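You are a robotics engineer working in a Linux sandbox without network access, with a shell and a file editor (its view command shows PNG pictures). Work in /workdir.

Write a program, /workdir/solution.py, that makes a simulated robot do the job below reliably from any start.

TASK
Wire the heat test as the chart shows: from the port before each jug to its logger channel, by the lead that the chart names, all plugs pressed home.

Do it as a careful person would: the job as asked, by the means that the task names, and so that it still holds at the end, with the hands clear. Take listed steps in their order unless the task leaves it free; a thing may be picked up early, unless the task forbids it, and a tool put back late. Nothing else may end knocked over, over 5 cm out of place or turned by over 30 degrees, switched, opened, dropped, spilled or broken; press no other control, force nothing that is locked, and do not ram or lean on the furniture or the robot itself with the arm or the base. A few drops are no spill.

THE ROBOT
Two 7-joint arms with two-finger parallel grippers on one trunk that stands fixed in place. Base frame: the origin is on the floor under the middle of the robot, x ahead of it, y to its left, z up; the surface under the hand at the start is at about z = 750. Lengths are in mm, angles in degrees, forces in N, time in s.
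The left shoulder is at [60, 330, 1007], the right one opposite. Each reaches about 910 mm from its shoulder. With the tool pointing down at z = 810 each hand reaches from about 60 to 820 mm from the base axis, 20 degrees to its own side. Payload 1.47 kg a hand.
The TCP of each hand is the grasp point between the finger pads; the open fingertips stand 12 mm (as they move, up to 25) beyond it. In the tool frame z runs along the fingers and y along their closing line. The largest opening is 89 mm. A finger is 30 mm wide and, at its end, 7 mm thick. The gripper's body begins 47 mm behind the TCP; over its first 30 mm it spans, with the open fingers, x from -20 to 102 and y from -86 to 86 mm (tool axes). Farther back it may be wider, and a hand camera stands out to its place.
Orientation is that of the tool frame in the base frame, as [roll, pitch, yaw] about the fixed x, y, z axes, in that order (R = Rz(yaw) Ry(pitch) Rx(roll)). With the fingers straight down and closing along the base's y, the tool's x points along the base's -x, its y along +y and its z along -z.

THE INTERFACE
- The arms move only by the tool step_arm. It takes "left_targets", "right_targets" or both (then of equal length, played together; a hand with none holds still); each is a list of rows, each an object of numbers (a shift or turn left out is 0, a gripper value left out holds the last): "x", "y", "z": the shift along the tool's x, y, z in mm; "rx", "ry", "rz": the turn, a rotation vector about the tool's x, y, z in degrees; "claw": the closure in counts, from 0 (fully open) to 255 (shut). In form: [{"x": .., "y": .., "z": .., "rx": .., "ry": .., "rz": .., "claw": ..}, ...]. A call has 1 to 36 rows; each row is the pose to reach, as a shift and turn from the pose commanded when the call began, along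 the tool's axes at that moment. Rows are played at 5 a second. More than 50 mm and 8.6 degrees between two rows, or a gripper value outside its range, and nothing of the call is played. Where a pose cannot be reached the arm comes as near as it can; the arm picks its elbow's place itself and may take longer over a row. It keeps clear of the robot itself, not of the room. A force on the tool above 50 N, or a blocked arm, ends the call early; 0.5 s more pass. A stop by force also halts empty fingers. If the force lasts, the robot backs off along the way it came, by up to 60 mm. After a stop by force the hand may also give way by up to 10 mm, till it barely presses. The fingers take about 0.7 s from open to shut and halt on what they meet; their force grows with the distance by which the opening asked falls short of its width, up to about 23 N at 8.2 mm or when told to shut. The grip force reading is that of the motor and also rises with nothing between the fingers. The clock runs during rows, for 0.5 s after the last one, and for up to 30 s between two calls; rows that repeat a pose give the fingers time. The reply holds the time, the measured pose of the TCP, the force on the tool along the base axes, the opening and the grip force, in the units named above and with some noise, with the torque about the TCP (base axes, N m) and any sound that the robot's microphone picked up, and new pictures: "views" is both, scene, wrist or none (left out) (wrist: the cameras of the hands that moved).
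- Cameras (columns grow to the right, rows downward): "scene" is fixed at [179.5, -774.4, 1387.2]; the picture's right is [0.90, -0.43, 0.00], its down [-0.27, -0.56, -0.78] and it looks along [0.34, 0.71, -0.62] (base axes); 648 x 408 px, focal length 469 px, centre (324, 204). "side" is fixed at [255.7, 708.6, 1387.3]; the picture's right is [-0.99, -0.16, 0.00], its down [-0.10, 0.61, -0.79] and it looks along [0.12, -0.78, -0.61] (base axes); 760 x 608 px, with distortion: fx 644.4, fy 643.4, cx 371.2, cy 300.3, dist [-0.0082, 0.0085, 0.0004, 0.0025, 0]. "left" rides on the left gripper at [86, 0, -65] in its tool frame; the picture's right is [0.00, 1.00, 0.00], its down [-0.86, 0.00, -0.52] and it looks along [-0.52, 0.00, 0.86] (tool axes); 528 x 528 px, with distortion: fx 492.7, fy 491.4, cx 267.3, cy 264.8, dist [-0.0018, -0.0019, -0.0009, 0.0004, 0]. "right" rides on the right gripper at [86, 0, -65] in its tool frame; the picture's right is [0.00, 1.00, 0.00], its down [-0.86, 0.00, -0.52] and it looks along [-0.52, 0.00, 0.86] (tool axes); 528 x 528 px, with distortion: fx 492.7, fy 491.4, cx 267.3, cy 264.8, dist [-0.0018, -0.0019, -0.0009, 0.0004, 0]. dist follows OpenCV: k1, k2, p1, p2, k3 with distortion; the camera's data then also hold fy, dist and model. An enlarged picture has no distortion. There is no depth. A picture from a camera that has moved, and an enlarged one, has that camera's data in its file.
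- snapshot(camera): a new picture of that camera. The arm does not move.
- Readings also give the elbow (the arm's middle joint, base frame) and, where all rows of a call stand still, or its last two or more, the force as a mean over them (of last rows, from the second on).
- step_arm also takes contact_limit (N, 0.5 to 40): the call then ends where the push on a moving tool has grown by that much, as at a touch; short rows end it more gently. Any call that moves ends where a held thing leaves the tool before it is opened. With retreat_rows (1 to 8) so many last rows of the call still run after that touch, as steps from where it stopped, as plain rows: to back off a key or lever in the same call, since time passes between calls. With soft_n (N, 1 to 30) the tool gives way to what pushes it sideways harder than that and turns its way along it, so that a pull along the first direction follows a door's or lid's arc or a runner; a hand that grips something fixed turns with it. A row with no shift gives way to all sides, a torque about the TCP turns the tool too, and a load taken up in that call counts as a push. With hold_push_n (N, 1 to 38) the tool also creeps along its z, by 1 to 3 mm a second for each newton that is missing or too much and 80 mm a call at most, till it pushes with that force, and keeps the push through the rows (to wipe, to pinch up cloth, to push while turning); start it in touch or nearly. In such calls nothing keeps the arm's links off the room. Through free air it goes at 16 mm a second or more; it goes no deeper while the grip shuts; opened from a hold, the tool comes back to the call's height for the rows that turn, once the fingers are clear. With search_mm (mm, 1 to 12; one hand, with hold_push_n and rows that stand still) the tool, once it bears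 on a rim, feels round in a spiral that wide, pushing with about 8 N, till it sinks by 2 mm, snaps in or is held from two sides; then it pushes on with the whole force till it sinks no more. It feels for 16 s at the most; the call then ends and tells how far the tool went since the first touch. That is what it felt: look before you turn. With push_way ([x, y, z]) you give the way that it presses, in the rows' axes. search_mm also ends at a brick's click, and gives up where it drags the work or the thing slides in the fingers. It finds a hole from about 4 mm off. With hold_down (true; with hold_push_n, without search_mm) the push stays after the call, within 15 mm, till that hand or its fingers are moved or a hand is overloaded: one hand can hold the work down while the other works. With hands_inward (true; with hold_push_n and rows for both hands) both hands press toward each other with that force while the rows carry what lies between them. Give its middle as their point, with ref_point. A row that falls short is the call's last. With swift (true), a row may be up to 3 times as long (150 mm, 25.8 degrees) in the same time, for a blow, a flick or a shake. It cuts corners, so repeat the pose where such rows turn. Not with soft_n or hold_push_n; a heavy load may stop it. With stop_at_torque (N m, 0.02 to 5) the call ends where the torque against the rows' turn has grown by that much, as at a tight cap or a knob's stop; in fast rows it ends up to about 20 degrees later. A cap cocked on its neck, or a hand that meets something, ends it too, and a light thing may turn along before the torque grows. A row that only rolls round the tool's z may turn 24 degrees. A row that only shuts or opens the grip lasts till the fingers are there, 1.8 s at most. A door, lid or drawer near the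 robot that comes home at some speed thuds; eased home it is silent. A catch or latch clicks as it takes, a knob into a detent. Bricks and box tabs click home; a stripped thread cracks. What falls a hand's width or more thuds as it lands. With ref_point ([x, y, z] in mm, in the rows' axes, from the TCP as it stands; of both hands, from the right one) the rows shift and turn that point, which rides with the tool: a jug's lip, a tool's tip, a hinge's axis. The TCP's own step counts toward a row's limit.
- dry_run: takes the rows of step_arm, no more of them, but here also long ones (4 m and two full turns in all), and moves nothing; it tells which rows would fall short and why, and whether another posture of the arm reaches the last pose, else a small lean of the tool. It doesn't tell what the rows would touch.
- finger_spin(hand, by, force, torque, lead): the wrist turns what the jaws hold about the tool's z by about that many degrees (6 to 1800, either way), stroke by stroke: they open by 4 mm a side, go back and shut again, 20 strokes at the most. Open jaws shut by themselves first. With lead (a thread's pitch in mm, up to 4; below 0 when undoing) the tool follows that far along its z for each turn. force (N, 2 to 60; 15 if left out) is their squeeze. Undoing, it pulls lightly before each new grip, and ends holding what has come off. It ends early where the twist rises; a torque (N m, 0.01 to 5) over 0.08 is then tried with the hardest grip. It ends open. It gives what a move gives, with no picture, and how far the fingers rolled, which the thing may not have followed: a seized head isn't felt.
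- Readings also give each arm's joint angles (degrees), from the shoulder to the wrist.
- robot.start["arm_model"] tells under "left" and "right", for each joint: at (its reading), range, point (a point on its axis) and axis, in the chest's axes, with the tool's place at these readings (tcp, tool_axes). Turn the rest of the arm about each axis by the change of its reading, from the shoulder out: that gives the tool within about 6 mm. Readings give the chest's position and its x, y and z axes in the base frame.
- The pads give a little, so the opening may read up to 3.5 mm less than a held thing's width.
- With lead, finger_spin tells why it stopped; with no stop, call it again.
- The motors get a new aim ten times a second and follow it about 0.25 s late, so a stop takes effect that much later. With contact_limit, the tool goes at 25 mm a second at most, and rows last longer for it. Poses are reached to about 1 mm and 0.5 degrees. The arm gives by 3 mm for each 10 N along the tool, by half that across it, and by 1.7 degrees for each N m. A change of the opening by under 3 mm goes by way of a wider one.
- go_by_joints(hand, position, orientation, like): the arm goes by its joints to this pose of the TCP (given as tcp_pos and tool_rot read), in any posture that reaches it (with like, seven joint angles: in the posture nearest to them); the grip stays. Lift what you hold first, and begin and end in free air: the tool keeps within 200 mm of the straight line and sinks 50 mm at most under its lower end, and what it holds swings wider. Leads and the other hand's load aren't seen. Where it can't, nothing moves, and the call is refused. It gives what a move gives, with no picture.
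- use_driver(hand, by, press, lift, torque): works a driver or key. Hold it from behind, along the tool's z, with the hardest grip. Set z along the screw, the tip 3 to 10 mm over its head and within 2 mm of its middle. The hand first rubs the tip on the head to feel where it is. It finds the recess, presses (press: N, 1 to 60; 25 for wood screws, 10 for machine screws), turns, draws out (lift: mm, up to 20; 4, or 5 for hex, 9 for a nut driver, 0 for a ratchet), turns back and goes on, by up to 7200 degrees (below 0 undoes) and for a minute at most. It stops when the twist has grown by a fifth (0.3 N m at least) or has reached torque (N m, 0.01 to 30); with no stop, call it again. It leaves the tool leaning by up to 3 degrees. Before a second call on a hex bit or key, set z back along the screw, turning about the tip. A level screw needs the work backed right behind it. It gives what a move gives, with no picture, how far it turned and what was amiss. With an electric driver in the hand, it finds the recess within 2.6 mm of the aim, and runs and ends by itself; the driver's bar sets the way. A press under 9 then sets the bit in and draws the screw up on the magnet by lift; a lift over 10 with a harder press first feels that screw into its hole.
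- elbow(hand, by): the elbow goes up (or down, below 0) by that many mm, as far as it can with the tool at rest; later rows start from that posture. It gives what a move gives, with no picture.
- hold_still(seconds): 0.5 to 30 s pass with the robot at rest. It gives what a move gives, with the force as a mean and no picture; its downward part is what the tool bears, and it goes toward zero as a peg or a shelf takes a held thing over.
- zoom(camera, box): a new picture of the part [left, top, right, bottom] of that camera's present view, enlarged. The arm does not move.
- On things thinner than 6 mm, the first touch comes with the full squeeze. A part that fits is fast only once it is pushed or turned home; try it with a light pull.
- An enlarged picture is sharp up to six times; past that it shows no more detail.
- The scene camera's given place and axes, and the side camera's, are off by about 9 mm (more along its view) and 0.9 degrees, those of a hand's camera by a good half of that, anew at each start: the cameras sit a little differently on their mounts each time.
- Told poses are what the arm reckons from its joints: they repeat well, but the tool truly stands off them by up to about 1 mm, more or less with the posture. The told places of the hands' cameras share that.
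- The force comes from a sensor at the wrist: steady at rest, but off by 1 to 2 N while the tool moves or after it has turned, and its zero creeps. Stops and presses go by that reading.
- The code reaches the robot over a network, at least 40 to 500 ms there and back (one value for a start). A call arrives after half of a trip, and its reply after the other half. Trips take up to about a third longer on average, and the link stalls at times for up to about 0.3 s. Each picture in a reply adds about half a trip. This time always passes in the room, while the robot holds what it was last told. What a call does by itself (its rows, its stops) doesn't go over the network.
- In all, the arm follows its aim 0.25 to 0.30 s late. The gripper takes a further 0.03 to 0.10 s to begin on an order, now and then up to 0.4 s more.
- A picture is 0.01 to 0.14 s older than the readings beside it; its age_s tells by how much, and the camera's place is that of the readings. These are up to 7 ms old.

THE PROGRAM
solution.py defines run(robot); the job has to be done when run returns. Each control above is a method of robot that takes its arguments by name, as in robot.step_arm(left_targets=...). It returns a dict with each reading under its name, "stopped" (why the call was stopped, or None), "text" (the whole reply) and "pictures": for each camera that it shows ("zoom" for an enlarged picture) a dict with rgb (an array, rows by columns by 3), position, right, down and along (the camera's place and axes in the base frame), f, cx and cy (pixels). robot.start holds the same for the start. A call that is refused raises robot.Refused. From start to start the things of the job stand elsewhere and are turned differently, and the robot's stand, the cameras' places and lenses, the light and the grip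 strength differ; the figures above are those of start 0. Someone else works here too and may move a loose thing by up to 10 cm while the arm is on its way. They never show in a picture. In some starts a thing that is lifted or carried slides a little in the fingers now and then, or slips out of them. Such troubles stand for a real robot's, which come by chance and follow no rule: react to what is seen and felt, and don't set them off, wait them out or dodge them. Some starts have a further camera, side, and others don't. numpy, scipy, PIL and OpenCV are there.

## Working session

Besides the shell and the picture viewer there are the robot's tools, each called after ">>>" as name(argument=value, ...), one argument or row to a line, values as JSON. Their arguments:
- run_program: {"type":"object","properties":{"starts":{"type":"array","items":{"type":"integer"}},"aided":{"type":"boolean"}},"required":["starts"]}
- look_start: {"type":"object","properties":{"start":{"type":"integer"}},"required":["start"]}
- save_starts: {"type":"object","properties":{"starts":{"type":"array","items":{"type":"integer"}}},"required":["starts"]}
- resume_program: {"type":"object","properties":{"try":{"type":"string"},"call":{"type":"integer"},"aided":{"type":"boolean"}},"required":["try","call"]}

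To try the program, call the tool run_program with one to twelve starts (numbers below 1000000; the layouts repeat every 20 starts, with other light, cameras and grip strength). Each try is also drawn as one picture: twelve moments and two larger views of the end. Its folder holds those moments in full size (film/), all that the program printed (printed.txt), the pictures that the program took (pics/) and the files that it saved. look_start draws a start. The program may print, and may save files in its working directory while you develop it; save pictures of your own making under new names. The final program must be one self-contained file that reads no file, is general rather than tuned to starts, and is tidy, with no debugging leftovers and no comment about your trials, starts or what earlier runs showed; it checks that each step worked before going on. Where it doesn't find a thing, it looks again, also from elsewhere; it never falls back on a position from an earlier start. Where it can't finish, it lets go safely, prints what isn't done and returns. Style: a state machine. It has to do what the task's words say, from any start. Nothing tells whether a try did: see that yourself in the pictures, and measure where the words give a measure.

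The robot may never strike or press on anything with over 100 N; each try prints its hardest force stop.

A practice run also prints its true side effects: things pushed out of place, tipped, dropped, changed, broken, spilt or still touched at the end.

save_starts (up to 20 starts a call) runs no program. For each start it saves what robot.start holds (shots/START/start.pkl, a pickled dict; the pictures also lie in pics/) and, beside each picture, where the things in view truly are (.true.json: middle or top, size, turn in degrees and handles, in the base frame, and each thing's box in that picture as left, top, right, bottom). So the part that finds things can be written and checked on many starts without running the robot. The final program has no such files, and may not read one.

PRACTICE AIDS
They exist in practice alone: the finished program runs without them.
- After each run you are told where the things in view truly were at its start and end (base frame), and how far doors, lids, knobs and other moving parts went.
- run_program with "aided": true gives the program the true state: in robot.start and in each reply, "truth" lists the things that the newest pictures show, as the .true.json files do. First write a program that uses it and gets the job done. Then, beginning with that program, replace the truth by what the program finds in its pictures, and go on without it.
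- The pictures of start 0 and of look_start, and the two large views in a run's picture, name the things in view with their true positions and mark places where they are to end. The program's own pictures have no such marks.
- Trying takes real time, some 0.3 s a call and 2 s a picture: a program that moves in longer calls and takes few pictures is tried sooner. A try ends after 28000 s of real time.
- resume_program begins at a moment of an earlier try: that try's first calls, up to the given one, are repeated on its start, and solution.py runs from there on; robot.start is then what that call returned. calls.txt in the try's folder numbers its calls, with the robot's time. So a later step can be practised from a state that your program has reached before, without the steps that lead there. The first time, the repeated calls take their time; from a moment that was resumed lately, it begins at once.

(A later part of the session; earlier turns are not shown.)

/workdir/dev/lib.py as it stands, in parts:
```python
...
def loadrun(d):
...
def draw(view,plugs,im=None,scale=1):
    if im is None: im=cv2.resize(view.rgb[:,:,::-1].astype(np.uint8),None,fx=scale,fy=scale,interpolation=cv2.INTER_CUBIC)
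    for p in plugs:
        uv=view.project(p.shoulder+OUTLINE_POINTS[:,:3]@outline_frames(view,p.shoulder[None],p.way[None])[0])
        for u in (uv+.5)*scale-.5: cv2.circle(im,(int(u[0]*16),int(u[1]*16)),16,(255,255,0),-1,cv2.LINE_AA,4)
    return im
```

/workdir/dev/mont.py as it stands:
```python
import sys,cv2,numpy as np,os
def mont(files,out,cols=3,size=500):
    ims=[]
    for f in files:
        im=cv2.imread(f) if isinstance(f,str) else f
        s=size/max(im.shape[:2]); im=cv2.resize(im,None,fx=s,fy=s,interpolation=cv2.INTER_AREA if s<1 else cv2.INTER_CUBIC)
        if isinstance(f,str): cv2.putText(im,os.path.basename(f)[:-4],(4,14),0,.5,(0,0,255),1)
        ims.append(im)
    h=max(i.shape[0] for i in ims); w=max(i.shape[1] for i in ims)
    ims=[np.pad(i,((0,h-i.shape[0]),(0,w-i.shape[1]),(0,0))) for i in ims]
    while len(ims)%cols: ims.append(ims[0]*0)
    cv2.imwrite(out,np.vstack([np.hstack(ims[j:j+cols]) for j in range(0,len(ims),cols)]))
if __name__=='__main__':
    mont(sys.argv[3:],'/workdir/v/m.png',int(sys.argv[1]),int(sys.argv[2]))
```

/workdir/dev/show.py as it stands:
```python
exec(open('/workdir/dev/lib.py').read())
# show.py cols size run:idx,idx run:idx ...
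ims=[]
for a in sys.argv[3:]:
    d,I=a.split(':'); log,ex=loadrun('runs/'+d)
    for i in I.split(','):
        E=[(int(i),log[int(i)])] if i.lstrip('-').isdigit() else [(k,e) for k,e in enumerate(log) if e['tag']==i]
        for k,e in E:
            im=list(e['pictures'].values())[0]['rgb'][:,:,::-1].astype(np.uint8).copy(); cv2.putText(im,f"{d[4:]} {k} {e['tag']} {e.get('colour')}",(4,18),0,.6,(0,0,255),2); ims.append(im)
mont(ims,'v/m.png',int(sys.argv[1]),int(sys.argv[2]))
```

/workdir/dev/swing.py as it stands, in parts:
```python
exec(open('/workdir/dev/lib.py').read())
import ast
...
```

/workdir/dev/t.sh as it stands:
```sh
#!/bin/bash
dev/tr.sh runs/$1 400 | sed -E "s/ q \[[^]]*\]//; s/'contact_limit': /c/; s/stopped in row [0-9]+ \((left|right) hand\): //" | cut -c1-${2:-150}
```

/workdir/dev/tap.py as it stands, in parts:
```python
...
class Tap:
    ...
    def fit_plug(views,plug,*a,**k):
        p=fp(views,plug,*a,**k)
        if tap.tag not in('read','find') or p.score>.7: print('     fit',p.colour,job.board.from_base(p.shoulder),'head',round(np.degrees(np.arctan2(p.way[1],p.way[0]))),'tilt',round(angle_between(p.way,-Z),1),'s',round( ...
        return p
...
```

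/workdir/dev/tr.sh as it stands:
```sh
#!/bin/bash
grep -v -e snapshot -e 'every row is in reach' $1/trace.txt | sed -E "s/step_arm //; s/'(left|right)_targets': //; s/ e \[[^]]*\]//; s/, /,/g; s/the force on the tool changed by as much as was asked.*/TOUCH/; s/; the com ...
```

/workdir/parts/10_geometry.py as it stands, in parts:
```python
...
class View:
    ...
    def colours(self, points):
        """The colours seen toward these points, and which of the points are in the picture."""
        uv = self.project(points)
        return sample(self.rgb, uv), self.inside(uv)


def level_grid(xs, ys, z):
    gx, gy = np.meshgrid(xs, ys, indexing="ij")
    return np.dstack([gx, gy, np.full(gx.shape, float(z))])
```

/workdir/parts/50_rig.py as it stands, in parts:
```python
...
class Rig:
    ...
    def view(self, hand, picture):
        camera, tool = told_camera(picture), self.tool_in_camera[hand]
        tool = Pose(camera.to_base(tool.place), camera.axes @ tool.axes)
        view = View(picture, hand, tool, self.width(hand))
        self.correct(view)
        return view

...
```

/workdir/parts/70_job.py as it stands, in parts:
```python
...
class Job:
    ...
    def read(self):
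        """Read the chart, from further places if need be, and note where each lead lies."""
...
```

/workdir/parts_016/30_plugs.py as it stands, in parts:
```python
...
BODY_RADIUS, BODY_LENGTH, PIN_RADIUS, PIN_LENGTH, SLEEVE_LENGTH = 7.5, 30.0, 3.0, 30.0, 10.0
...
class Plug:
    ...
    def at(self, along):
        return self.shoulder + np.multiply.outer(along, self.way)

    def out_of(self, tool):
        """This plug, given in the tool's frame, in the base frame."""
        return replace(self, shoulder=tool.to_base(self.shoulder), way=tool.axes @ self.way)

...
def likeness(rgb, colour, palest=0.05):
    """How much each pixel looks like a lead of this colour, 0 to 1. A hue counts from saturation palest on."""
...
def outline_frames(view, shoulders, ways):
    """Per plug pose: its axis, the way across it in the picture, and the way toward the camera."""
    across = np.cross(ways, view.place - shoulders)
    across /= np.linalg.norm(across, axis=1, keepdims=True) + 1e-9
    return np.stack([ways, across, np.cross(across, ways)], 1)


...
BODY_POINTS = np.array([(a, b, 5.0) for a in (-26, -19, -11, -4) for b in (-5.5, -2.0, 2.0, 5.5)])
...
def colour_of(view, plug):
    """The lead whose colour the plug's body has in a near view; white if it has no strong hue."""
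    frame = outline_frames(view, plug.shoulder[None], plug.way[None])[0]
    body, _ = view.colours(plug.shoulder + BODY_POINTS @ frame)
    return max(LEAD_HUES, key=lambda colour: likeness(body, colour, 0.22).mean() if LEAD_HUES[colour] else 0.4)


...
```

```bash
cd /workdir; dev/t.sh 020_start32 150 > v/t32.txt; grep -n "aim purple right" v/t32.txt | head -12; awk 'NR>=190 && NR<=250' v/t32.txt
```

```text
271:== aim purple right 9 Grasp(along=-15.5,lean=45.0,facing=1,roll=0,spare=4.5)
304:== aim purple right 9 Grasp(along=-15.5,lean=45.0,facing=1,roll=0,spare=4.5)
338:== aim purple right 9 Grasp(along=27,lean=45,facing=-1,roll=0,spare=6)
364:== aim purple right 9 Grasp(along=27,lean=45,facing=-1,roll=0,spare=6)
421:== aim purple right 9 Grasp(along=27,lean=45,facing=-1,roll=0,spare=6)
448:== aim purple right 9 Grasp(along=27,lean=45,facing=-1,roll=0,spare=6)
475:== aim purple right 9 Grasp(along=27,lean=45,facing=-1,roll=0,spare=6)
502:== aim purple right 9 Grasp(along=27,lean=45,facing=-1,roll=0,spare=6)
1173:== aim purple right 9 Grasp(along=-15.5,lean=45.0,facing=1,roll=12,spare=8)
1198:== aim purple right 9 Grasp(along=-15.5,lean=45.0,facing=1,roll=12,spare=8)
     fit white [-17.7 -18.1   7.2] head -90 tilt 87.8 s 0.74 moved [-1.6  0.9 -0.3] err [ 166.5 -269.7    0.5] tilt 90
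     fit white [-17.2  52.8   7.9] head 92 tilt 91.9 s 0.72 moved [-1.2 -0.2  0.4] err [ 167.  -208.8    0.8] tilt 90
133 go_by_joints right {} t 228.6 [364.2,-650.1,1052.0] [-179.8,-21.3,-119.9] F [0.9,0.8,-1.2] w 88.3 
134 go_by_joints left {} t 231.2 [356.6,321.6,1050.0] [-179.9,-31.4,90.3] F [0.2,-0.1,-0.1] w 88.3 
136 left {2} t 232.9 [356.6,321.7,1050.1] [179.9,-30.9,90.3] F [0.0,-0.1,-0.2] w 88.3 
     fit yellow [-202.9  407.5    8.4] head 92 tilt 92.1 s 1.13 moved [-0.9  0.5  0.9] err [0.  0.3 1.3] tilt 90
     fit yellow [-202.3  377.8    7. ] head -92 tilt 86.0 s 0.93 moved [-2.3  2.8 -0.5] err [  0.7 -19.4   0.5] tilt 90
     fit yellow [-201.6  398.9    7.2] head 85 tilt 89.1 s 0.73 moved [-2.3  4.1 -0.3] err [ 0.7 -8.3  0.3] tilt 90
     fit yellow [-202.4  378.1    6.1] head -92 tilt 85.8 s 0.93 moved [ 4.3 -7.1 -1.4] err [  0.6 -19.1  -0.4] tilt 90
     fit white [-183.2  262.4    7.2] head 90 tilt 88.4 s 1.28 moved [-1.2 -0.6 -0.3] err [0.1 0.3 0.4] tilt 90
     fit white [-183.6  232.7    7.3] head -93 tilt 89.9 s 0.99 moved [-1.6  1.7 -0.2] err [ -0.  -19.5   0.4] tilt 90
     fit white [-267.2  339.5    7.4] head 85 tilt 88.9 s 0.71 moved [ 2.8  2.6 -0.1] err [-84.7  77.1   0.5] tilt 90
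     fit white [-182.5  262.3    9. ] head 87 tilt 93.5 s 1.15 moved [-1.2 11.5  1.5] err [0.4 0.2 1.8] tilt 90
     fit purple [-136.1  315.8    7.1] head 96 tilt 87.9 s 1.1 moved [ 0.4 -1.  -0.4] err [ 0.4 -0.2 -0.6] tilt 90
== close_in purple left 3 
139 left {7} t 238.3 [454.5,302.9,852.7] [179.8,-43.1,95.9] F [0.1,-0.1,-0.3] w 23.7 
     fit purple [-137.1  315.7    8.3] head 97 tilt 90.5 s 1.03 moved [-1.  -0.1  1.2] err [-0.4 -0.3  0.3] tilt 90
== plan purple left 3 
143 left {5} t 242.8 [383.4,362.7,799.9] [-179.9,-44.9,97.0] F [-0.1,-0.3,-0.3] w 23.7 
== aim purple left 3 
     fit purple [-136.8  315.7    7.3] head 96 tilt 89.3 s 1.08 moved [ 0.3  0.1 -0.2] err [-0.3 -0.2 -0.5] tilt 90
== pinch purple left 3 
145 left {9,c3} t 246.2 [382.4,364.3,784.0] [-179.8,-45.0,96.2] F [-0.3,0.1,0.0] w 23.7 
146 left {1} t 247.5 [382.4,364.4,784.1] [-179.8,-44.9,96.2] F [-0.2,0.1,-0.2] w 16.3 
147 left {6,c3} t 249.7 [382.8,363.7,778.7] [-179.8,-45.0,95.8] F [0.1,0.0,0.4] w 16.3 ["TOUCH
148 left {1} t 251.0 [382.9,363.7,778.7] [-179.8,-45.0,95.8] F [0.3,0.0,0.2] w 14.7 
== lift purple left 3 
149 left {3} t 252.5 [383.6,349.0,829.0] [-179.8,-44.9,95.8] F [0.2,0.0,-0.2] w 14.7 
== carry purple left 3 
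151 left {19} t 258.5 [499.5,77.2,889.8] [179.8,45.2,148.2] F [0.0,-0.4,-0.1] w 14.7 
== align purple left 3 
152 go_by_joints right {} t 261.8 [391.7,-136.5,1051.7] [-179.9,23.8,-121.8] F [0.8,0.9,-0.8] w 88.3 
153 right {2} t 263.1 [391.0,-136.8,1050.8] [-179.9,23.8,-121.8] F [0.7,0.7,-0.9] w 88.3 
154 zoom right {'box': [176,176,352,352]} 2.99 times; it has an f,cx and cy of its own pic 28
155 go_by_joints right {} t 267.0 [363.7,-650.8,1052.0] [179.8,-21.2,-119.8] F [0.9,0.8,-0.9] w 88.3 
     fit purple [ -0.2 -15.8 106.2] head -175 tilt 1.1 s 0.71 moved [-0.5  0.2 -1.1] err [0.1 0.8 0.3] tilt 0
     mouth [-0.4 -0.7  0.1] held [-8.3  0.2 21.5] 44.0
== enter purple left 3 
157 left {4,c6} t 269.4 [498.1,77.1,874.1] [178.7,46.0,147.4] F [0.0,-0.1,0.0] w 14.7 
158 left {10,c11} t 272.4 [498.0,77.5,861.9] [178.9,46.2,147.5] F [1.0,-1.5,0.3] w 14.7 
== press purple left 3 
159 left {4} t 274.1 [497.7,77.5,857.6] [178.7,46.2,147.4] F [1.5,-0.3,2.1] w 14.7 
160 left {4} t 275.8 [497.6,77.1,854.4] [178.8,46.1,147.4] F [0.1,0.1,3.5] w 14.7 
161 left {4} t 277.5 [498.2,77.0,850.7] [178.8,46.2,147.5] F [0.0,0.3,4.3] w 14.7 
162 left {4} t 279.2 [498.9,76.8,849.0] [178.9,46.3,147.5] F [-1.1,0.1,7.8] w 14.7 
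163 left {4} t 281.0 [498.9,77.0,845.6] [178.8,46.6,147.5] F [0.4,-0.2,8.7] w 14.7 
164 left {4} t 282.8 [498.9,76.9,841.3] [178.9,46.6,147.5] F [0.8,0.1,8.7] w 14.7 
165 left {4} t 284.5 [498.8,76.8,837.4] [178.9,46.7,147.6] F [0.0,-0.4,10.0] w 14.7 ['heard: snap']
166 left {4} t 286.2 [498.8,76.9,837.4] [179.0,46.8,147.6] F [-1.3,-0.2,13.1] w 14.7 
167 left {4} t 287.9 [498.9,76.9,837.4] [178.9,46.6,147.6] F [0.4,-0.6,8.7] w 14.7 
== release purple left 3 
168 left {1} t 289.7 [498.9,77.0,837.3] [179.0,46.7,147.6] F [0.0,-0.1,0.0] w 20.8 
169 left {4} t 291.4 [470.6,93.3,876.6] [179.1,45.5,147.6] F [0.0,0.1,0.0] w 20.8 
== verify purple left 3 
     fit purple [  0.1 -15.9  54.7] head 90 tilt 0.1 s 1.18 moved [ 0.4 -0.2 -3.4] err [0.3 0.6 0.7] tilt 0
== withdraw purple left 3 
171 left {6} t 294.2 [472.0,94.0,989.4] [178.5,45.7,146.9] F [-0.4,-0.1,-0.2] w 20.8 
173 left {7} t 296.9 [307.1,207.8,1167.6] [-179.9,-0.7,140.2] F [-0.2,0.4,0.2] w 88.8 
== choose purple left 3 
== find purple left None 
174 go_by_joints left {} t 299.1 [363.3,651.4,1051.8] [-179.9,-21.1,120.3] F [0.3,0.2,0.1] w 88.8 
```

```bash
cd /workdir; awk 'NR>=266 && NR<=385' v/t32.txt | grep -v "fit \(white\|yellow\)" | cut -c1-140
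```

```text
     fit purple [ -61.9 -261.2    8.5] head -90 tilt 89.4 s 0.83 moved [ 1.1 -4.  11. ] err [1.3 1.1 1.6] tilt 90
     fit purple [ -62.  -261.2    8.6] head -90 tilt 89.4 s 0.83 moved [  1.1 -13.1  15.9] err [1.2 1.1 1.8] tilt 90
     fit purple [ -61.9 -261.2    8.5] head -90 tilt 89.5 s 0.83 moved [ 1.1 -3.3 -8.3] err [1.3 1.1 1.6] tilt 90
== plan purple right 9 
184 right {5} t 316.8 [456.2,-148.5,801.6] [-179.7,-44.8,-90.8] F [0.7,0.0,1.6] w 19.2 ['heard: rip']
== aim purple right 9 Grasp(along=-15.5,lean=45.0,facing=1,roll=0,spare=4.5)
     fit purple [ -60.7 -261.6    7.2] head -90 tilt 89.5 s 0.88 moved [ 1.3 -0.3 -0.3] err [2.4 0.8 0.3] tilt 90
== pinch purple right 9 
186 right {10,c3} t 319.2 [457.7,-147.7,800.2] [-179.6,-44.7,-90.4] F [-0.9,-1.3,3.4] w 19.2 ["TOUCH
187 right {1} t 320.8 [457.4,-147.4,800.0] [-179.7,-44.8,-90.1] F [0.2,-1.9,3.8] w 16.3 
188 right {16,c3} t 322.6 [458.3,-147.3,798.5] [-179.3,-44.4,-90.3] F [-0.5,-1.1,4.1] w 16.3 ["TOUCH
== drag purple right 9 
189 right {9,c8} t 325.5 [426.5,-145.9,799.6] [179.4,-45.2,-89.2] F [0.2,0.3,-0.1] w 16.3 
== back_off purple right 9 
190 right {1} t 326.8 [426.4,-145.8,799.4] [179.4,-45.3,-89.1] F [-0.1,0.1,0.0] w 21.1 
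== choose purple right 9 
== find purple right None 
191 right {10} t 329.8 [426.7,-146.1,1030.2] [179.4,-45.1,-89.1] F [-0.1,0.1,-0.2] w 21.1 
192 go_by_joints right {} t 331.5 [357.3,-159.3,1050.1] [-179.6,-31.2,-89.9] F [0.0,0.2,0.1] w 21.1 
194 right {2} t 333.2 [358.9,-159.4,1050.0] [179.6,-31.3,-89.6] F [0.1,0.0,0.2] w 88.8 
     fit purple [ -62.6 -261.2    6.8] head -89 tilt 88.7 s 0.93 moved [-7.1 -0.4 -0.7] err [ 0.5  1.1 -0. ] tilt 90
     fit purple [ -62.7 -261.3    7.3] head -89 tilt 89.2 s 0.93 moved [ 6.  -0.5 -0.2] err [0.4 1.  0.4] tilt 90
== close_in purple right 9 
197 right {7} t 338.2 [389.3,-78.4,850.7] [179.9,-43.6,-89.4] F [0.2,0.1,0.0] w 22.7 
     fit purple [ -61.7 -261.4    8.5] head -91 tilt 89.2 s 0.84 moved [ 0.8 -0.2  1.7] err [1.5 0.9 1.7] tilt 90
     fit purple [ -61.7 -261.3    8.6] head -91 tilt 89.7 s 0.84 moved [ 0.8 -0.2  1.8] err [1.5 1.  1.7] tilt 90
     fit purple [ -61.7 -261.5    8.5] head -90 tilt 88.8 s 0.83 moved [ 0.9 -4.  11.2] err [1.4 0.8 1.7] tilt 90
     fit purple [ -61.7 -261.4    8.6] head -91 tilt 89.3 s 0.84 moved [  1.  -12.9  16.3] err [1.4 0.9 1.8] tilt 90
     fit purple [ -61.7 -261.4    8.5] head -91 tilt 89.6 s 0.84 moved [ 0.9 -3.5 -8. ] err [1.5 0.9 1.6] tilt 90
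== plan purple right 9 
201 right {5} t 346.6 [457.1,-147.4,801.1] [-179.7,-44.6,-90.7] F [0.5,-0.6,1.7] w 19.5 
== aim purple right 9 Grasp(along=-15.5,lean=45.0,facing=1,roll=0,spare=4.5)
     fit purple [ -60.8 -261.7    7.2] head -89 tilt 89.7 s 0.87 moved [ 0.9 -0.3 -0.3] err [2.3 0.6 0.3] tilt 90
== pinch purple right 9 
203 right {10,c3} t 348.9 [457.0,-146.6,800.4] [-179.9,-44.4,-90.1] F [0.7,-0.9,2.8] w 19.5 ["TOUCH
204 right {1} t 350.1 [457.1,-146.8,800.2] [-179.8,-44.7,-90.0] F [1.1,-1.3,3.5] w 15.7 
205 right {16,c3} t 351.9 [457.7,-146.9,799.4] [-179.6,-44.4,-90.3] F [-0.1,-0.9,3.5] w 15.7 ["TOUCH
== drag purple right 9 
206 right {9,c8} t 354.6 [427.2,-147.5,799.8] [-179.9,-45.4,-89.5] F [0.2,0.3,0.0] w 15.7 
== back_off purple right 9 
207 right {1} t 355.9 [427.3,-147.2,799.7] [-179.9,-45.4,-89.5] F [0.0,0.2,-0.2] w 20.8 
== choose purple right 9 
== find purple right None 
208 right {10} t 358.9 [426.8,-147.2,1030.2] [-179.9,-45.3,-89.5] F [0.2,0.3,0.0] w 20.8 
209 go_by_joints right {} t 360.6 [357.3,-158.9,1050.1] [-179.9,-31.3,-89.8] F [-0.1,0.1,0.2] w 20.8 
211 right {2} t 362.3 [358.5,-160.0,1050.1] [180.0,-31.1,-89.7] F [0.0,0.1,0.0] w 88.3 
     fit purple [ -62.4 -261.3    6.7] head -89 tilt 87.8 s 0.91 moved [-7.  -0.5 -0.8] err [ 0.7  1.  -0. ] tilt 90
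== close_in purple right 9 
214 right {7} t 367.1 [389.6,-80.4,851.5] [179.8,-42.8,-89.4] F [0.0,-0.1,0.1] w 23.2 
     fit purple [ -61.4 -261.6    8. ] head -91 tilt 90.1 s 0.83 moved [ 1.  -0.3  1.3] err [1.8 0.7 1.1] tilt 90
     fit purple [ -61.5 -261.5    8.2] head -91 tilt 90.0 s 0.83 moved [ 0.9 -0.3  1.5] err [1.7 0.8 1.3] tilt 90
     fit purple [ -61.5 -261.5    8.1] head -91 tilt 90.0 s 0.83 moved [ 1.  -4.1 10.9] err [1.7 0.8 1.2] tilt 90
     fit purple [ -61.5 -261.6    8.1] head -91 tilt 89.7 s 0.83 moved [  1.1 -13.2  15.7] err [1.7 0.7 1.2] tilt 90
     fit purple [ -61.5 -261.5    8.3] head -91 tilt 90.0 s 0.83 moved [ 0.9 -3.3 -8.2] err [1.7 0.8 1.4] tilt 90
== plan purple right 9 
216 right {8} t 375.9 [389.6,-80.1,1031.0] [179.9,-42.6,-89.5] F [0.3,0.0,0.0] w 23.2 
217 go_by_joints right {} t 380.2 [425.9,-225.4,1070.4] [179.9,-44.9,89.5] F [0.0,-0.2,-0.1] w 23.2 
219 right {8} t 383.4 [456.0,-223.8,803.1] [179.6,-45.2,89.5] F [-1.6,-0.7,8.2] w 12.0 
== aim purple right 9 Grasp(along=27,lean=45,facing=-1,roll=0,spare=6)
     fit purple [ -63.4 -259.5    7.1] head -90 tilt 88.8 s 0.75 moved [-1.9  2.1 -0.4] err [-0.3  2.8  0.3] tilt 90
== choose purple right 9 
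== find purple right None 
221 right {10} t 387.0 [456.9,-223.5,1027.5] [-179.8,-45.0,89.0] F [-0.1,-0.2,-0.1] w 12.5 
222 go_by_joints right {} t 391.2 [357.6,-159.2,1050.2] [-180.0,-31.1,-89.9] F [-0.2,-0.1,0.1] w 12.5 
224 right {2} t 392.9 [358.1,-159.1,1050.2] [179.9,-31.1,-89.8] F [0.0,-0.1,0.2] w 88.8 
     fit purple [ -62.9 -261.     6.8] head -89 tilt 87.7 s 0.91 moved [-7.4 -0.3 -0.7] err [0.2 1.3 0.1] tilt 90
     fit purple [ -63.  -261.1    7. ] head -89 tilt 88.2 s 0.91 moved [ 5.7 -0.3 -0.5] err [0.1 1.2 0.2] tilt 90
== close_in purple right 9 
227 right {7} t 398.0 [388.6,-82.1,851.4] [180.0,-43.0,-88.7] F [-0.2,0.0,-0.1] w 22.4 
     fit purple [ -62.  -261.3    8.5] head -90 tilt 89.4 s 0.86 moved [ 0.9 -0.3  1.7] err [1.2 1.  1.6] tilt 90
     fit purple [ -62.  -261.3    8.7] head -90 tilt 89.3 s 0.86 moved [ 0.8 -0.3  1.9] err [1.1 1.  1.9] tilt 90
     fit purple [ -61.9 -261.4    8.4] head -91 tilt 89.8 s 0.86 moved [ 1.  -4.2 11.1] err [1.3 0.9 1.5] tilt 90
     fit purple [ -62.  -261.2    8.6] head -90 tilt 89.7 s 0.86 moved [  1.1 -13.2  16.1] err [1.2 1.1 1.7] tilt 90
     fit purple [ -62.1 -261.2    8.9] head -90 tilt 89.5 s 0.86 moved [ 0.8 -3.3 -7.7] err [1.  1.1 2. ] tilt 90
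== plan purple right 9 
229 right {8} t 407.5 [388.1,-82.7,1030.8] [-180.0,-42.8,-88.7] F [0.0,-0.3,0.1] w 22.4 
230 go_by_joints right {} t 411.8 [425.4,-224.6,1070.3] [179.8,-44.9,89.8] F [-0.4,-0.4,0.0] w 22.4 
232 right {8} t 414.9 [455.7,-224.3,802.8] [179.7,-45.3,89.7] F [-1.3,-0.1,7.1] w 11.2 
== aim purple right 9 Grasp(along=27,lean=45,facing=-1,roll=0,spare=6)
     fit purple [ -63.6 -259.7    6.9] head -90 tilt 87.7 s 0.74 moved [-1.6  1.7 -0.6] err [-0.4  2.6  0.2] tilt 90
== pinch purple right 9 
234 right {11,c3} t 417.0 [455.7,-224.2,802.9] [179.9,-45.2,89.6] F [-0.3,0.0,1.3] w 11.5 ["TOUCH
235 right {1} t 418.3 [456.1,-225.5,802.8] [180.0,-45.2,89.4] F [0.1,0.1,-0.1] w 6.7 
236 right {18,c3} t 419.8 [456.1,-225.4,802.3] [180.0,-45.2,89.5] F [0.1,0.1,0.1] w 6.7 ["TOUCH
== drag purple right 9 
237 right {9,c8} t 422.5 [425.6,-224.6,803.9] [180.0,-45.2,89.4] F [0.1,0.0,0.0] w 6.7 
== back_off purple right 9 
238 right {4} t 424.2 [398.2,-224.5,839.0] [-179.5,-45.1,89.1] F [0.1,-0.2,0.1] w 6.7 
== lay_down purple right 9 
239 dry_run right {13} right hand would fall short: row 5,6,7,8,9,10,11,12,13 (row 5: joint 3,5,7 at its end (1 is at the shoulder); short b
240 dry_run right {13} right hand would fall short: row 5,6,7,8,9,10,11,12,13 (row 5: joint 3,5,7 at its end (1 is at the shoulder); short b
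241 dry_run right {13} right hand would fall short: row 5,6,7,8,9,10,11,12,13 (row 5: joint 3,5,7 at its end (1 is at the shoulder); short b
242 dry_run right {13} right hand would fall short: row 5,6,7,8,9,10,11,12,13 (row 5: joint 3,5,7 at its end (1 is at the shoulder); short b
243 dry_run right {13} right hand would fall short: row 5,6,7,8,9,10,11,12,13 (row 5: joint 3,5,7 at its end (1 is at the shoulder); short b
244 dry_run right {13} right hand would fall short: row 5,6,7,8,9,10,11,12,13 (row 5: joint 3,5,7 at its end (1 is at the shoulder); short b
245 dry_run right {13} right hand would fall short: row 5,6,7,8,9,10,11,12,13 (row 5: joint 3,5,7 at its end (1 is at the shoulder); short b
246 dry_run right {13} right hand would fall short: row 5,6,7,8,9,10,11,12,13 (row 5: joint 3,5,7 at its end (1 is at the shoulder); short b
247 dry_run right {13} right hand would fall short: row 5,6,7,8,9,10,11,12,13 (row 5: joint 3,5,7 at its end (1 is at the shoulder); short b
248 dry_run right {13} right hand would fall short: row 5,6,7,8,9,10,11,12,13 (row 5: joint 3,5,7 at its end (1 is at the shoulder); short b
249 dry_run right {13} right hand would fall short: row 5,6,7,8,9,10,11,12,13 (row 5: joint 3,5,7 at its end (1 is at the shoulder); short b
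```

```bash
cd /workdir; grep -E "^(186|188|219|232|234) " runs/020_start32/trace.txt | cut -c1-250; python dev/show.py 3 528 020_start32:39,42,127
```

```text
186 step_arm right {'right_targets': 10, 'contact_limit': 3} t 319.2 [457.7, -147.7, 800.2] [-179.6, -44.7, -90.4] F [-0.9, -1.3, 3.4] w 19.2 q [-84, -57, 115, 111, 14, 68, 115] e [0.25, -0.17, -0.01] ["stopped in row 4 (right hand): the force on the
188 step_arm right {'right_targets': 16, 'contact_limit': 3} t 322.6 [458.3, -147.3, 798.5] [-179.3, -44.4, -90.3] F [-0.5, -1.1, 4.1] w 16.3 q [-84, -57, 115, 111, 14, 68, 114] e [0.29, -0.17, -0.01] ["stopped in row 5 (right hand): the force on the
219 step_arm right {'right_targets': 8} t 383.4 [456.0, -223.8, 803.1] [179.6, -45.2, 89.5] F [-1.6, -0.7, 8.2] w 12.0 q [-91, 86, 79, 139, -58, 49, -59] e [0.09, -0.12, 0.02] 
232 step_arm right {'right_targets': 8} t 414.9 [455.7, -224.3, 802.8] [179.7, -45.3, 89.7] F [-1.3, -0.1, 7.1] w 11.2 q [-91, 86, 79, 139, -58, 50, -59] e [0.08, -0.13, 0.0] 
234 step_arm right {'right_targets': 11, 'contact_limit': 3} t 417.0 [455.7, -224.2, 802.9] [179.9, -45.2, 89.6] F [-0.3, 0.0, 1.3] w 11.5 q [-91, 86, 79, 139, -58, 50, -59] e [0.01, -0.02, 0.0] ["stopped in row 3 (right hand): the force on the tool 
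```

View /workdir/v/m.png

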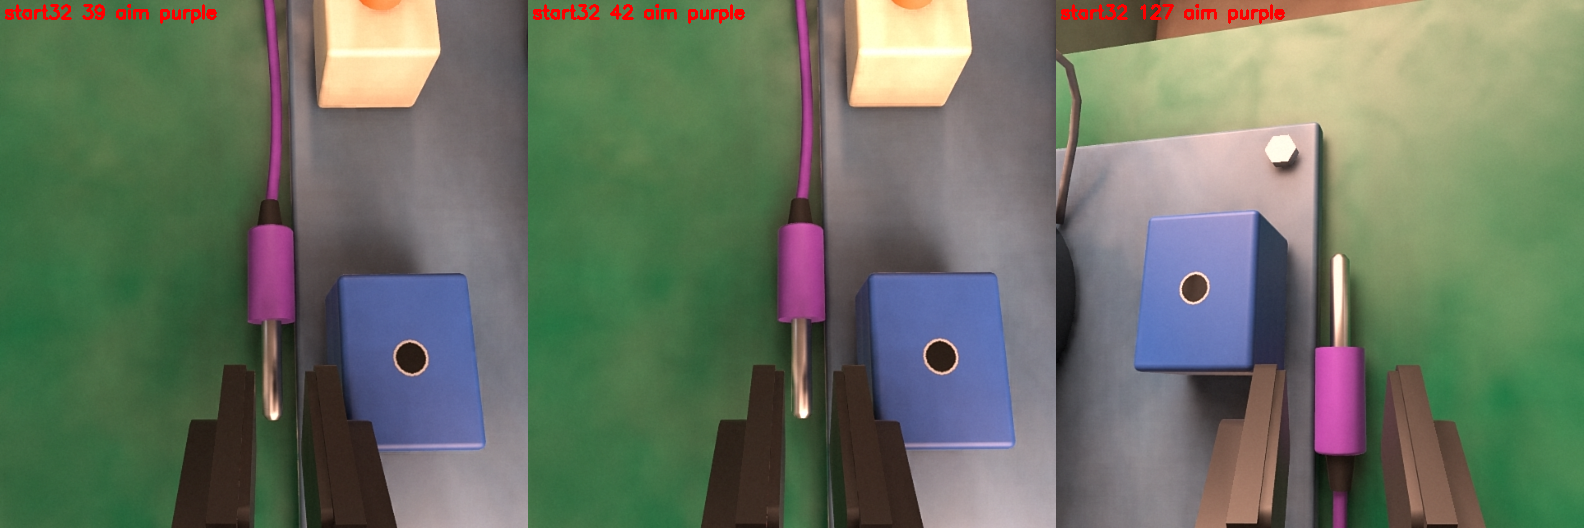

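```bash
cd /workdir; python dev/show.py 4 400 020_start32:170,173,188,194,231,234,243,304 020_start27:33,36 016_start18:30 016_start2:37
```

```text
(no output)
```

View /workdir/v/m.png

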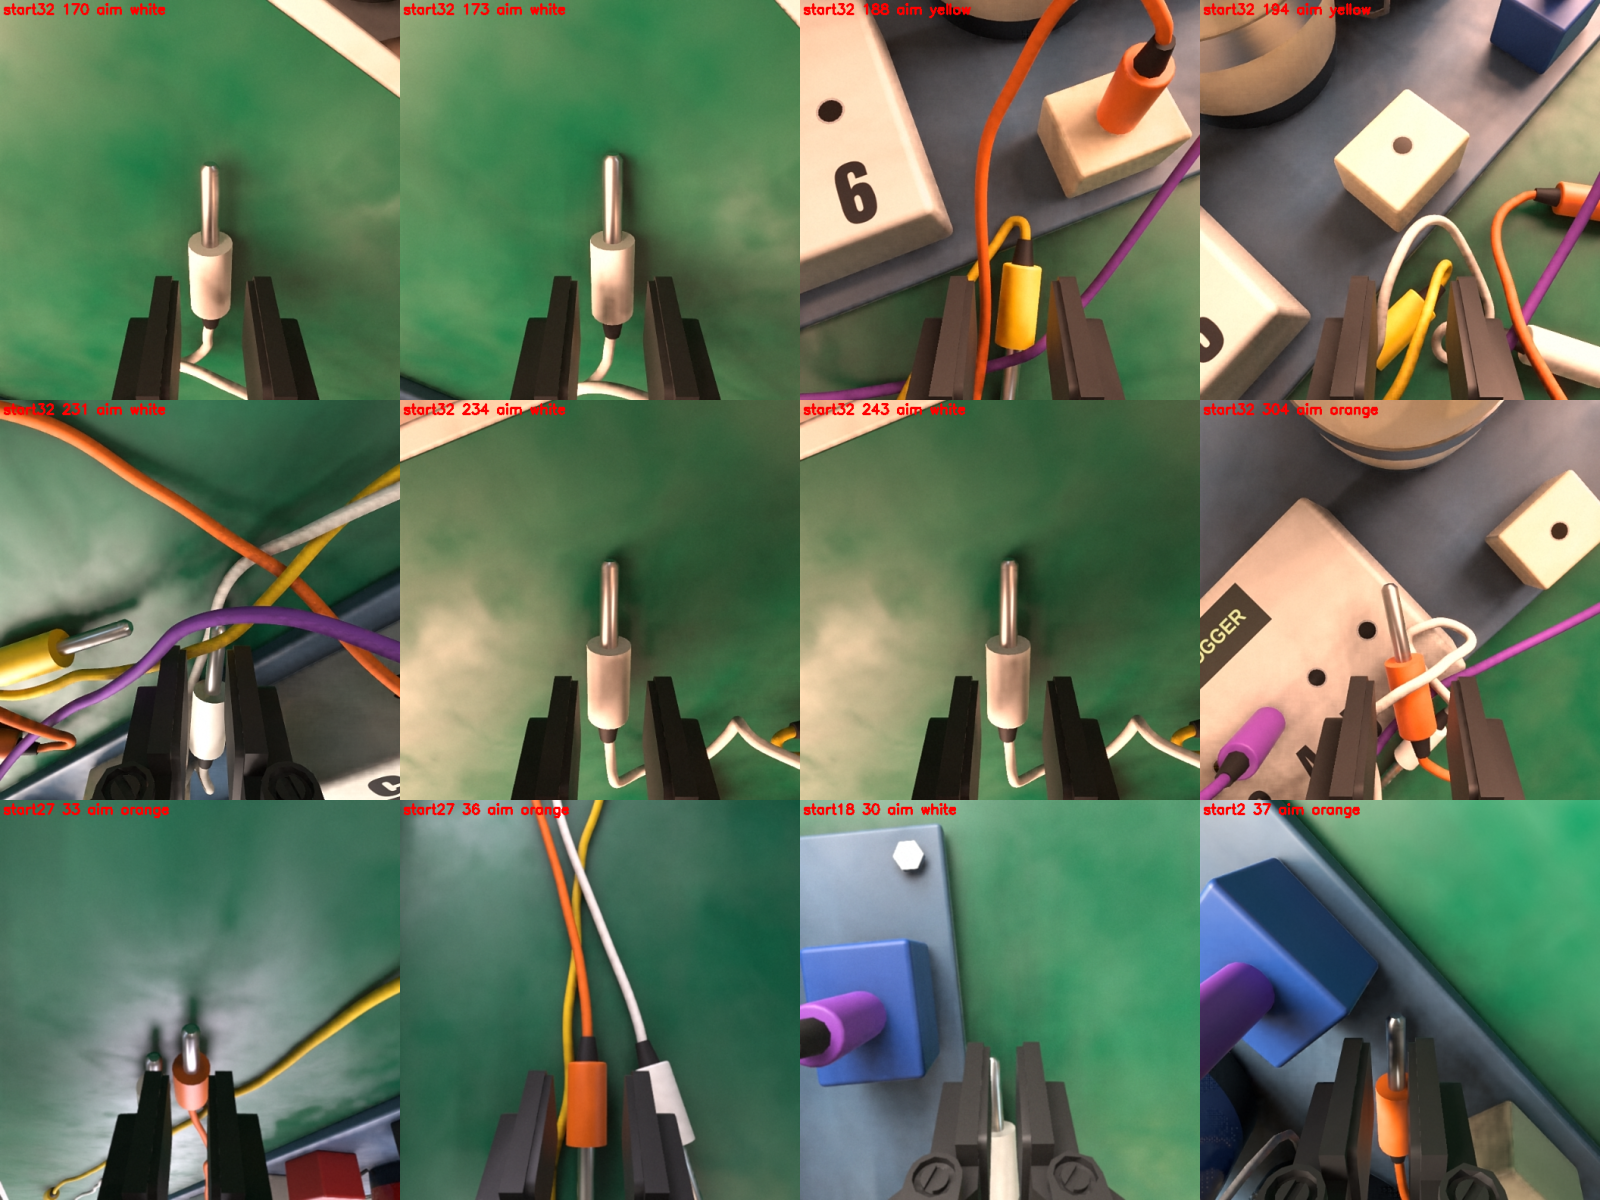

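```bash
cd /workdir; cat > dev/flip2.py <<'EOF'
exec(open('/workdir/dev/lib.py').read())
np.set_printoptions(precision=2)
def step(view,plug):
    frame = outline_frames(view, plug.shoulder[None], plug.way[None])[0]
    spots = level_grid(-BODY_LENGTH - np.array([5, 6.5, 8, 12.5, 14, 15.5]), np.linspace(-1.5, 1.5, 5), 2.5)
    b = view.colours(plug.shoulder + spots @ frame)[0].max(2).mean(1) + 20
    return np.log(b[3:].mean() / b[:3].mean())
R=[]
for d in sorted(sum((glob.glob('runs/'+a+'*') for a in ('011','016','018','019','020')),[])):
    log,ex=loadrun(d)
    for i,e in enumerate(log):
        if e['tag']=='aim':
            v=e['view']; p0=Plug(*e['plug'])
            p=fit_plug([v],p0,np.diag([2.5,2.5,.5]),[3*Z,np.cross(Z,p0.way)],stiffness=.001,tail=False)
            fl=lambda p:replace(p,shoulder=p.at(-30.),way=-p.way)
            T=[np.array(t['centre']) for t in (e['truth'] or [])+(log[i-1]['truth'] or []) if t['name']==p.colour+' plug']
            if not T: continue
            a,b=(min(np.linalg.norm(q.at(-5.)-t) for t in T) for q in (p,fl(p)))
            s=[step(w,q)-step(w,fl(q)) for w,q in ((log[i-2]['view'],p0),(log[i-1]['view'],p0),(v,p))]
            R.append((d[5:],i,p.colour,np.array(s),round(a),round(b)))
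print(len(R))
print('reversed'); [print(*r) for r in R if r[5]<r[4]]
G=[r for r in R if r[5]>=r[4]]
print(np.percentile([r[3] for r in G],[0,1,5,50],axis=0))
print('low'); [print(*r) for r in G if r[3][2]<.1 or r[3][:2].sum()<.3]
EOF
python dev/flip2.py; grep -B3 -A3 "pic 36" runs/020_start27/trace.txt | cut -c1-150
```

```text
379
reversed
020_start32 112 yellow [-0.18 -0.93 -1.04] 20 1
020_start32 188 yellow [-0.9  -0.2  -0.64] 20 3
020_start32 191 yellow [-0.49  0.33 -0.71] 19 3
020_start32 194 yellow [ 0.93 -0.41  0.16] 21 9
020_start32 197 yellow [-0.23 -0.18 -0.16] 19 8
020_start32 200 yellow [-0.62 -0.84 -0.7 ] 17 4
020_start32 203 yellow [0.01 0.26 0.85] 24 5
020_start32 284 orange [ 1.09  0.39 -0.05] 74 66
020_start32 293 orange [0.64 1.45 1.8 ] 55 36
[[ 0.13  0.04 -1.07]
 [ 0.38  0.12 -0.72]
 [ 0.5   0.59  0.16]
 [ 0.85  1.02  0.98]]
low
011_start18 44 white [0.13 0.13 0.24] 5 19
016_start18 30 white [0.8  1.05 0.07] 5 16
018_start0 79 purple [0.47 0.8  0.05] 1 19
018_start0 94 purple [ 0.45  0.87 -0.3 ] 1 20
020_start27 33 orange [ 1.03  1.29 -0.05] 6 25
020_start32 173 white [ 0.82  1.28 -0.65] 1 21
020_start32 176 white [ 0.76  1.25 -0.87] 1 21
020_start32 182 yellow [ 0.69  0.07 -0.6 ] 0 20
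020_start32 185 yellow [ 0.41  0.38 -0.46] 5 25
020_start32 234 white [ 0.9   0.43 -0.56] 3 18
020_start32 237 white [ 0.94  0.39 -1.07] 2 19
020_start32 240 white [ 0.91  0.43 -1.02] 3 17
020_start32 243 white [ 0.98  0.43 -1.04] 3 18
020_start32 246 white [0.7  0.35 0.04] 1 21
== plan orange left 0 
216 step_arm left {'left_targets': 8} t 308.6 [380.9, 235.5, 1031.2] [180.0, -41.8, 87.3] F [-0.1, -0.2, -0.2] w 22.8 q [-42, -42, 66, 126, -4, 83, 10
217 go_by_joints left {} t 311.3 [290.1, 331.9, 1069.6] [-179.9, -25.1, -92.4] F [-0.2, 0.1, 0.0] w 22.8 q [-132, -87, 34, 126, 39, 154, 165] e [-0.13
218 dry_run left {'left_targets': 4} left hand would fall short: row 3, 4 (row 3: joint 2, 7 at its end (1 is at the shoulder); short by 50.0 mm and 0
219 dry_run left {'left_targets': 4} every row is in reach pic 36
220 dry_run left {'left_targets': 4} every row is in reach pic 36
221 step_arm left {'left_targets': 8} t 314.5 [320.2, 338.7, 799.9] [179.5, -44.8, -92.3] F [-0.4, 0.1, 0.3] w 21.2 q [-124, -96, 85, 148, 84, 143, 17
== aim orange left 0 Grasp(along=-15, lean=45, facing=-1, roll=0, spare=6)
222 snapshot left {} taken pic 36
     fit orange [-144.3  258.     7.9] head 87 tilt 90.8 s 0.97 moved [-0.1  1.8  0.4] err [-0.8  1.7 -0.7] tilt 88
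== pinch orange left 0 
223 step_arm left {'left_targets': 10, 'contact_limit': 3} t 317.4 [321.0, 340.7, 783.7] [-179.9, -45.0, -92.8] F [0.3, 0.3, 0.3] w 21.2 q [-124, -96,
```

```bash
cd /workdir; cat > /tmp/a.py <<'EOF'
exec(open('/workdir/dev/lib.py').read())
log,ex=loadrun('runs/020_start32'); print(ex['gains'])
ims=[]
for i in (173,234,243,63,33,65):
    e=log[i]; v=e['view']; p0=Plug(*e['plug']) if e['tag']=='aim' else Plug(*e['held']).out_of(v.tool)
    p=fit_plug([v],p0,np.diag([2.5,2.5,.5]),[3*Z,np.cross(Z,p0.way)],stiffness=.001,tail=False)
    fr=outline_frames(v,p.shoulder[None],p.way[None])[0]; b=v.colours(p.shoulder+BODY_POINTS@fr)[0]
    print(i,p.score,np.median(b,0),likeness(b,p.colour).mean(),colour_of(v,p),p.shoulder-p0.shoulder)
    ims.append(draw(v,[p]))
mont(ims,'v/m.png',3,528)
EOF
python /tmp/a.py
```

```text
{'left': array([1., 1., 1.]), 'right': array([0.8, 1. , 1.1])}
173 0.8158813885315886 [209.5 187.9 174.4] 0.7820122 white [ 0.5 -0.8 -0.5]
234 0.8087945545730465 [172.7 157.6 147.3] 0.6971992 white [-2.6 -0.2  0.8]
243 0.8302437204907684 [165.2 150.2 138. ] 0.6686367 white [-2.3 -0.1  0.9]
63 1.1587297484268504 [254.6 245.  237.5] 0.9526173 white [ 0.6 -0.8 -0.5]
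33 1.150497911620442 [172.   83.2 200.5] 1.0 purple [ 1.3 -0.3 -0.4]
65 0.660086216666237 [71.6 77.2 59.6] 0.20842448 white [-0.2  0.6 -0.8]
```

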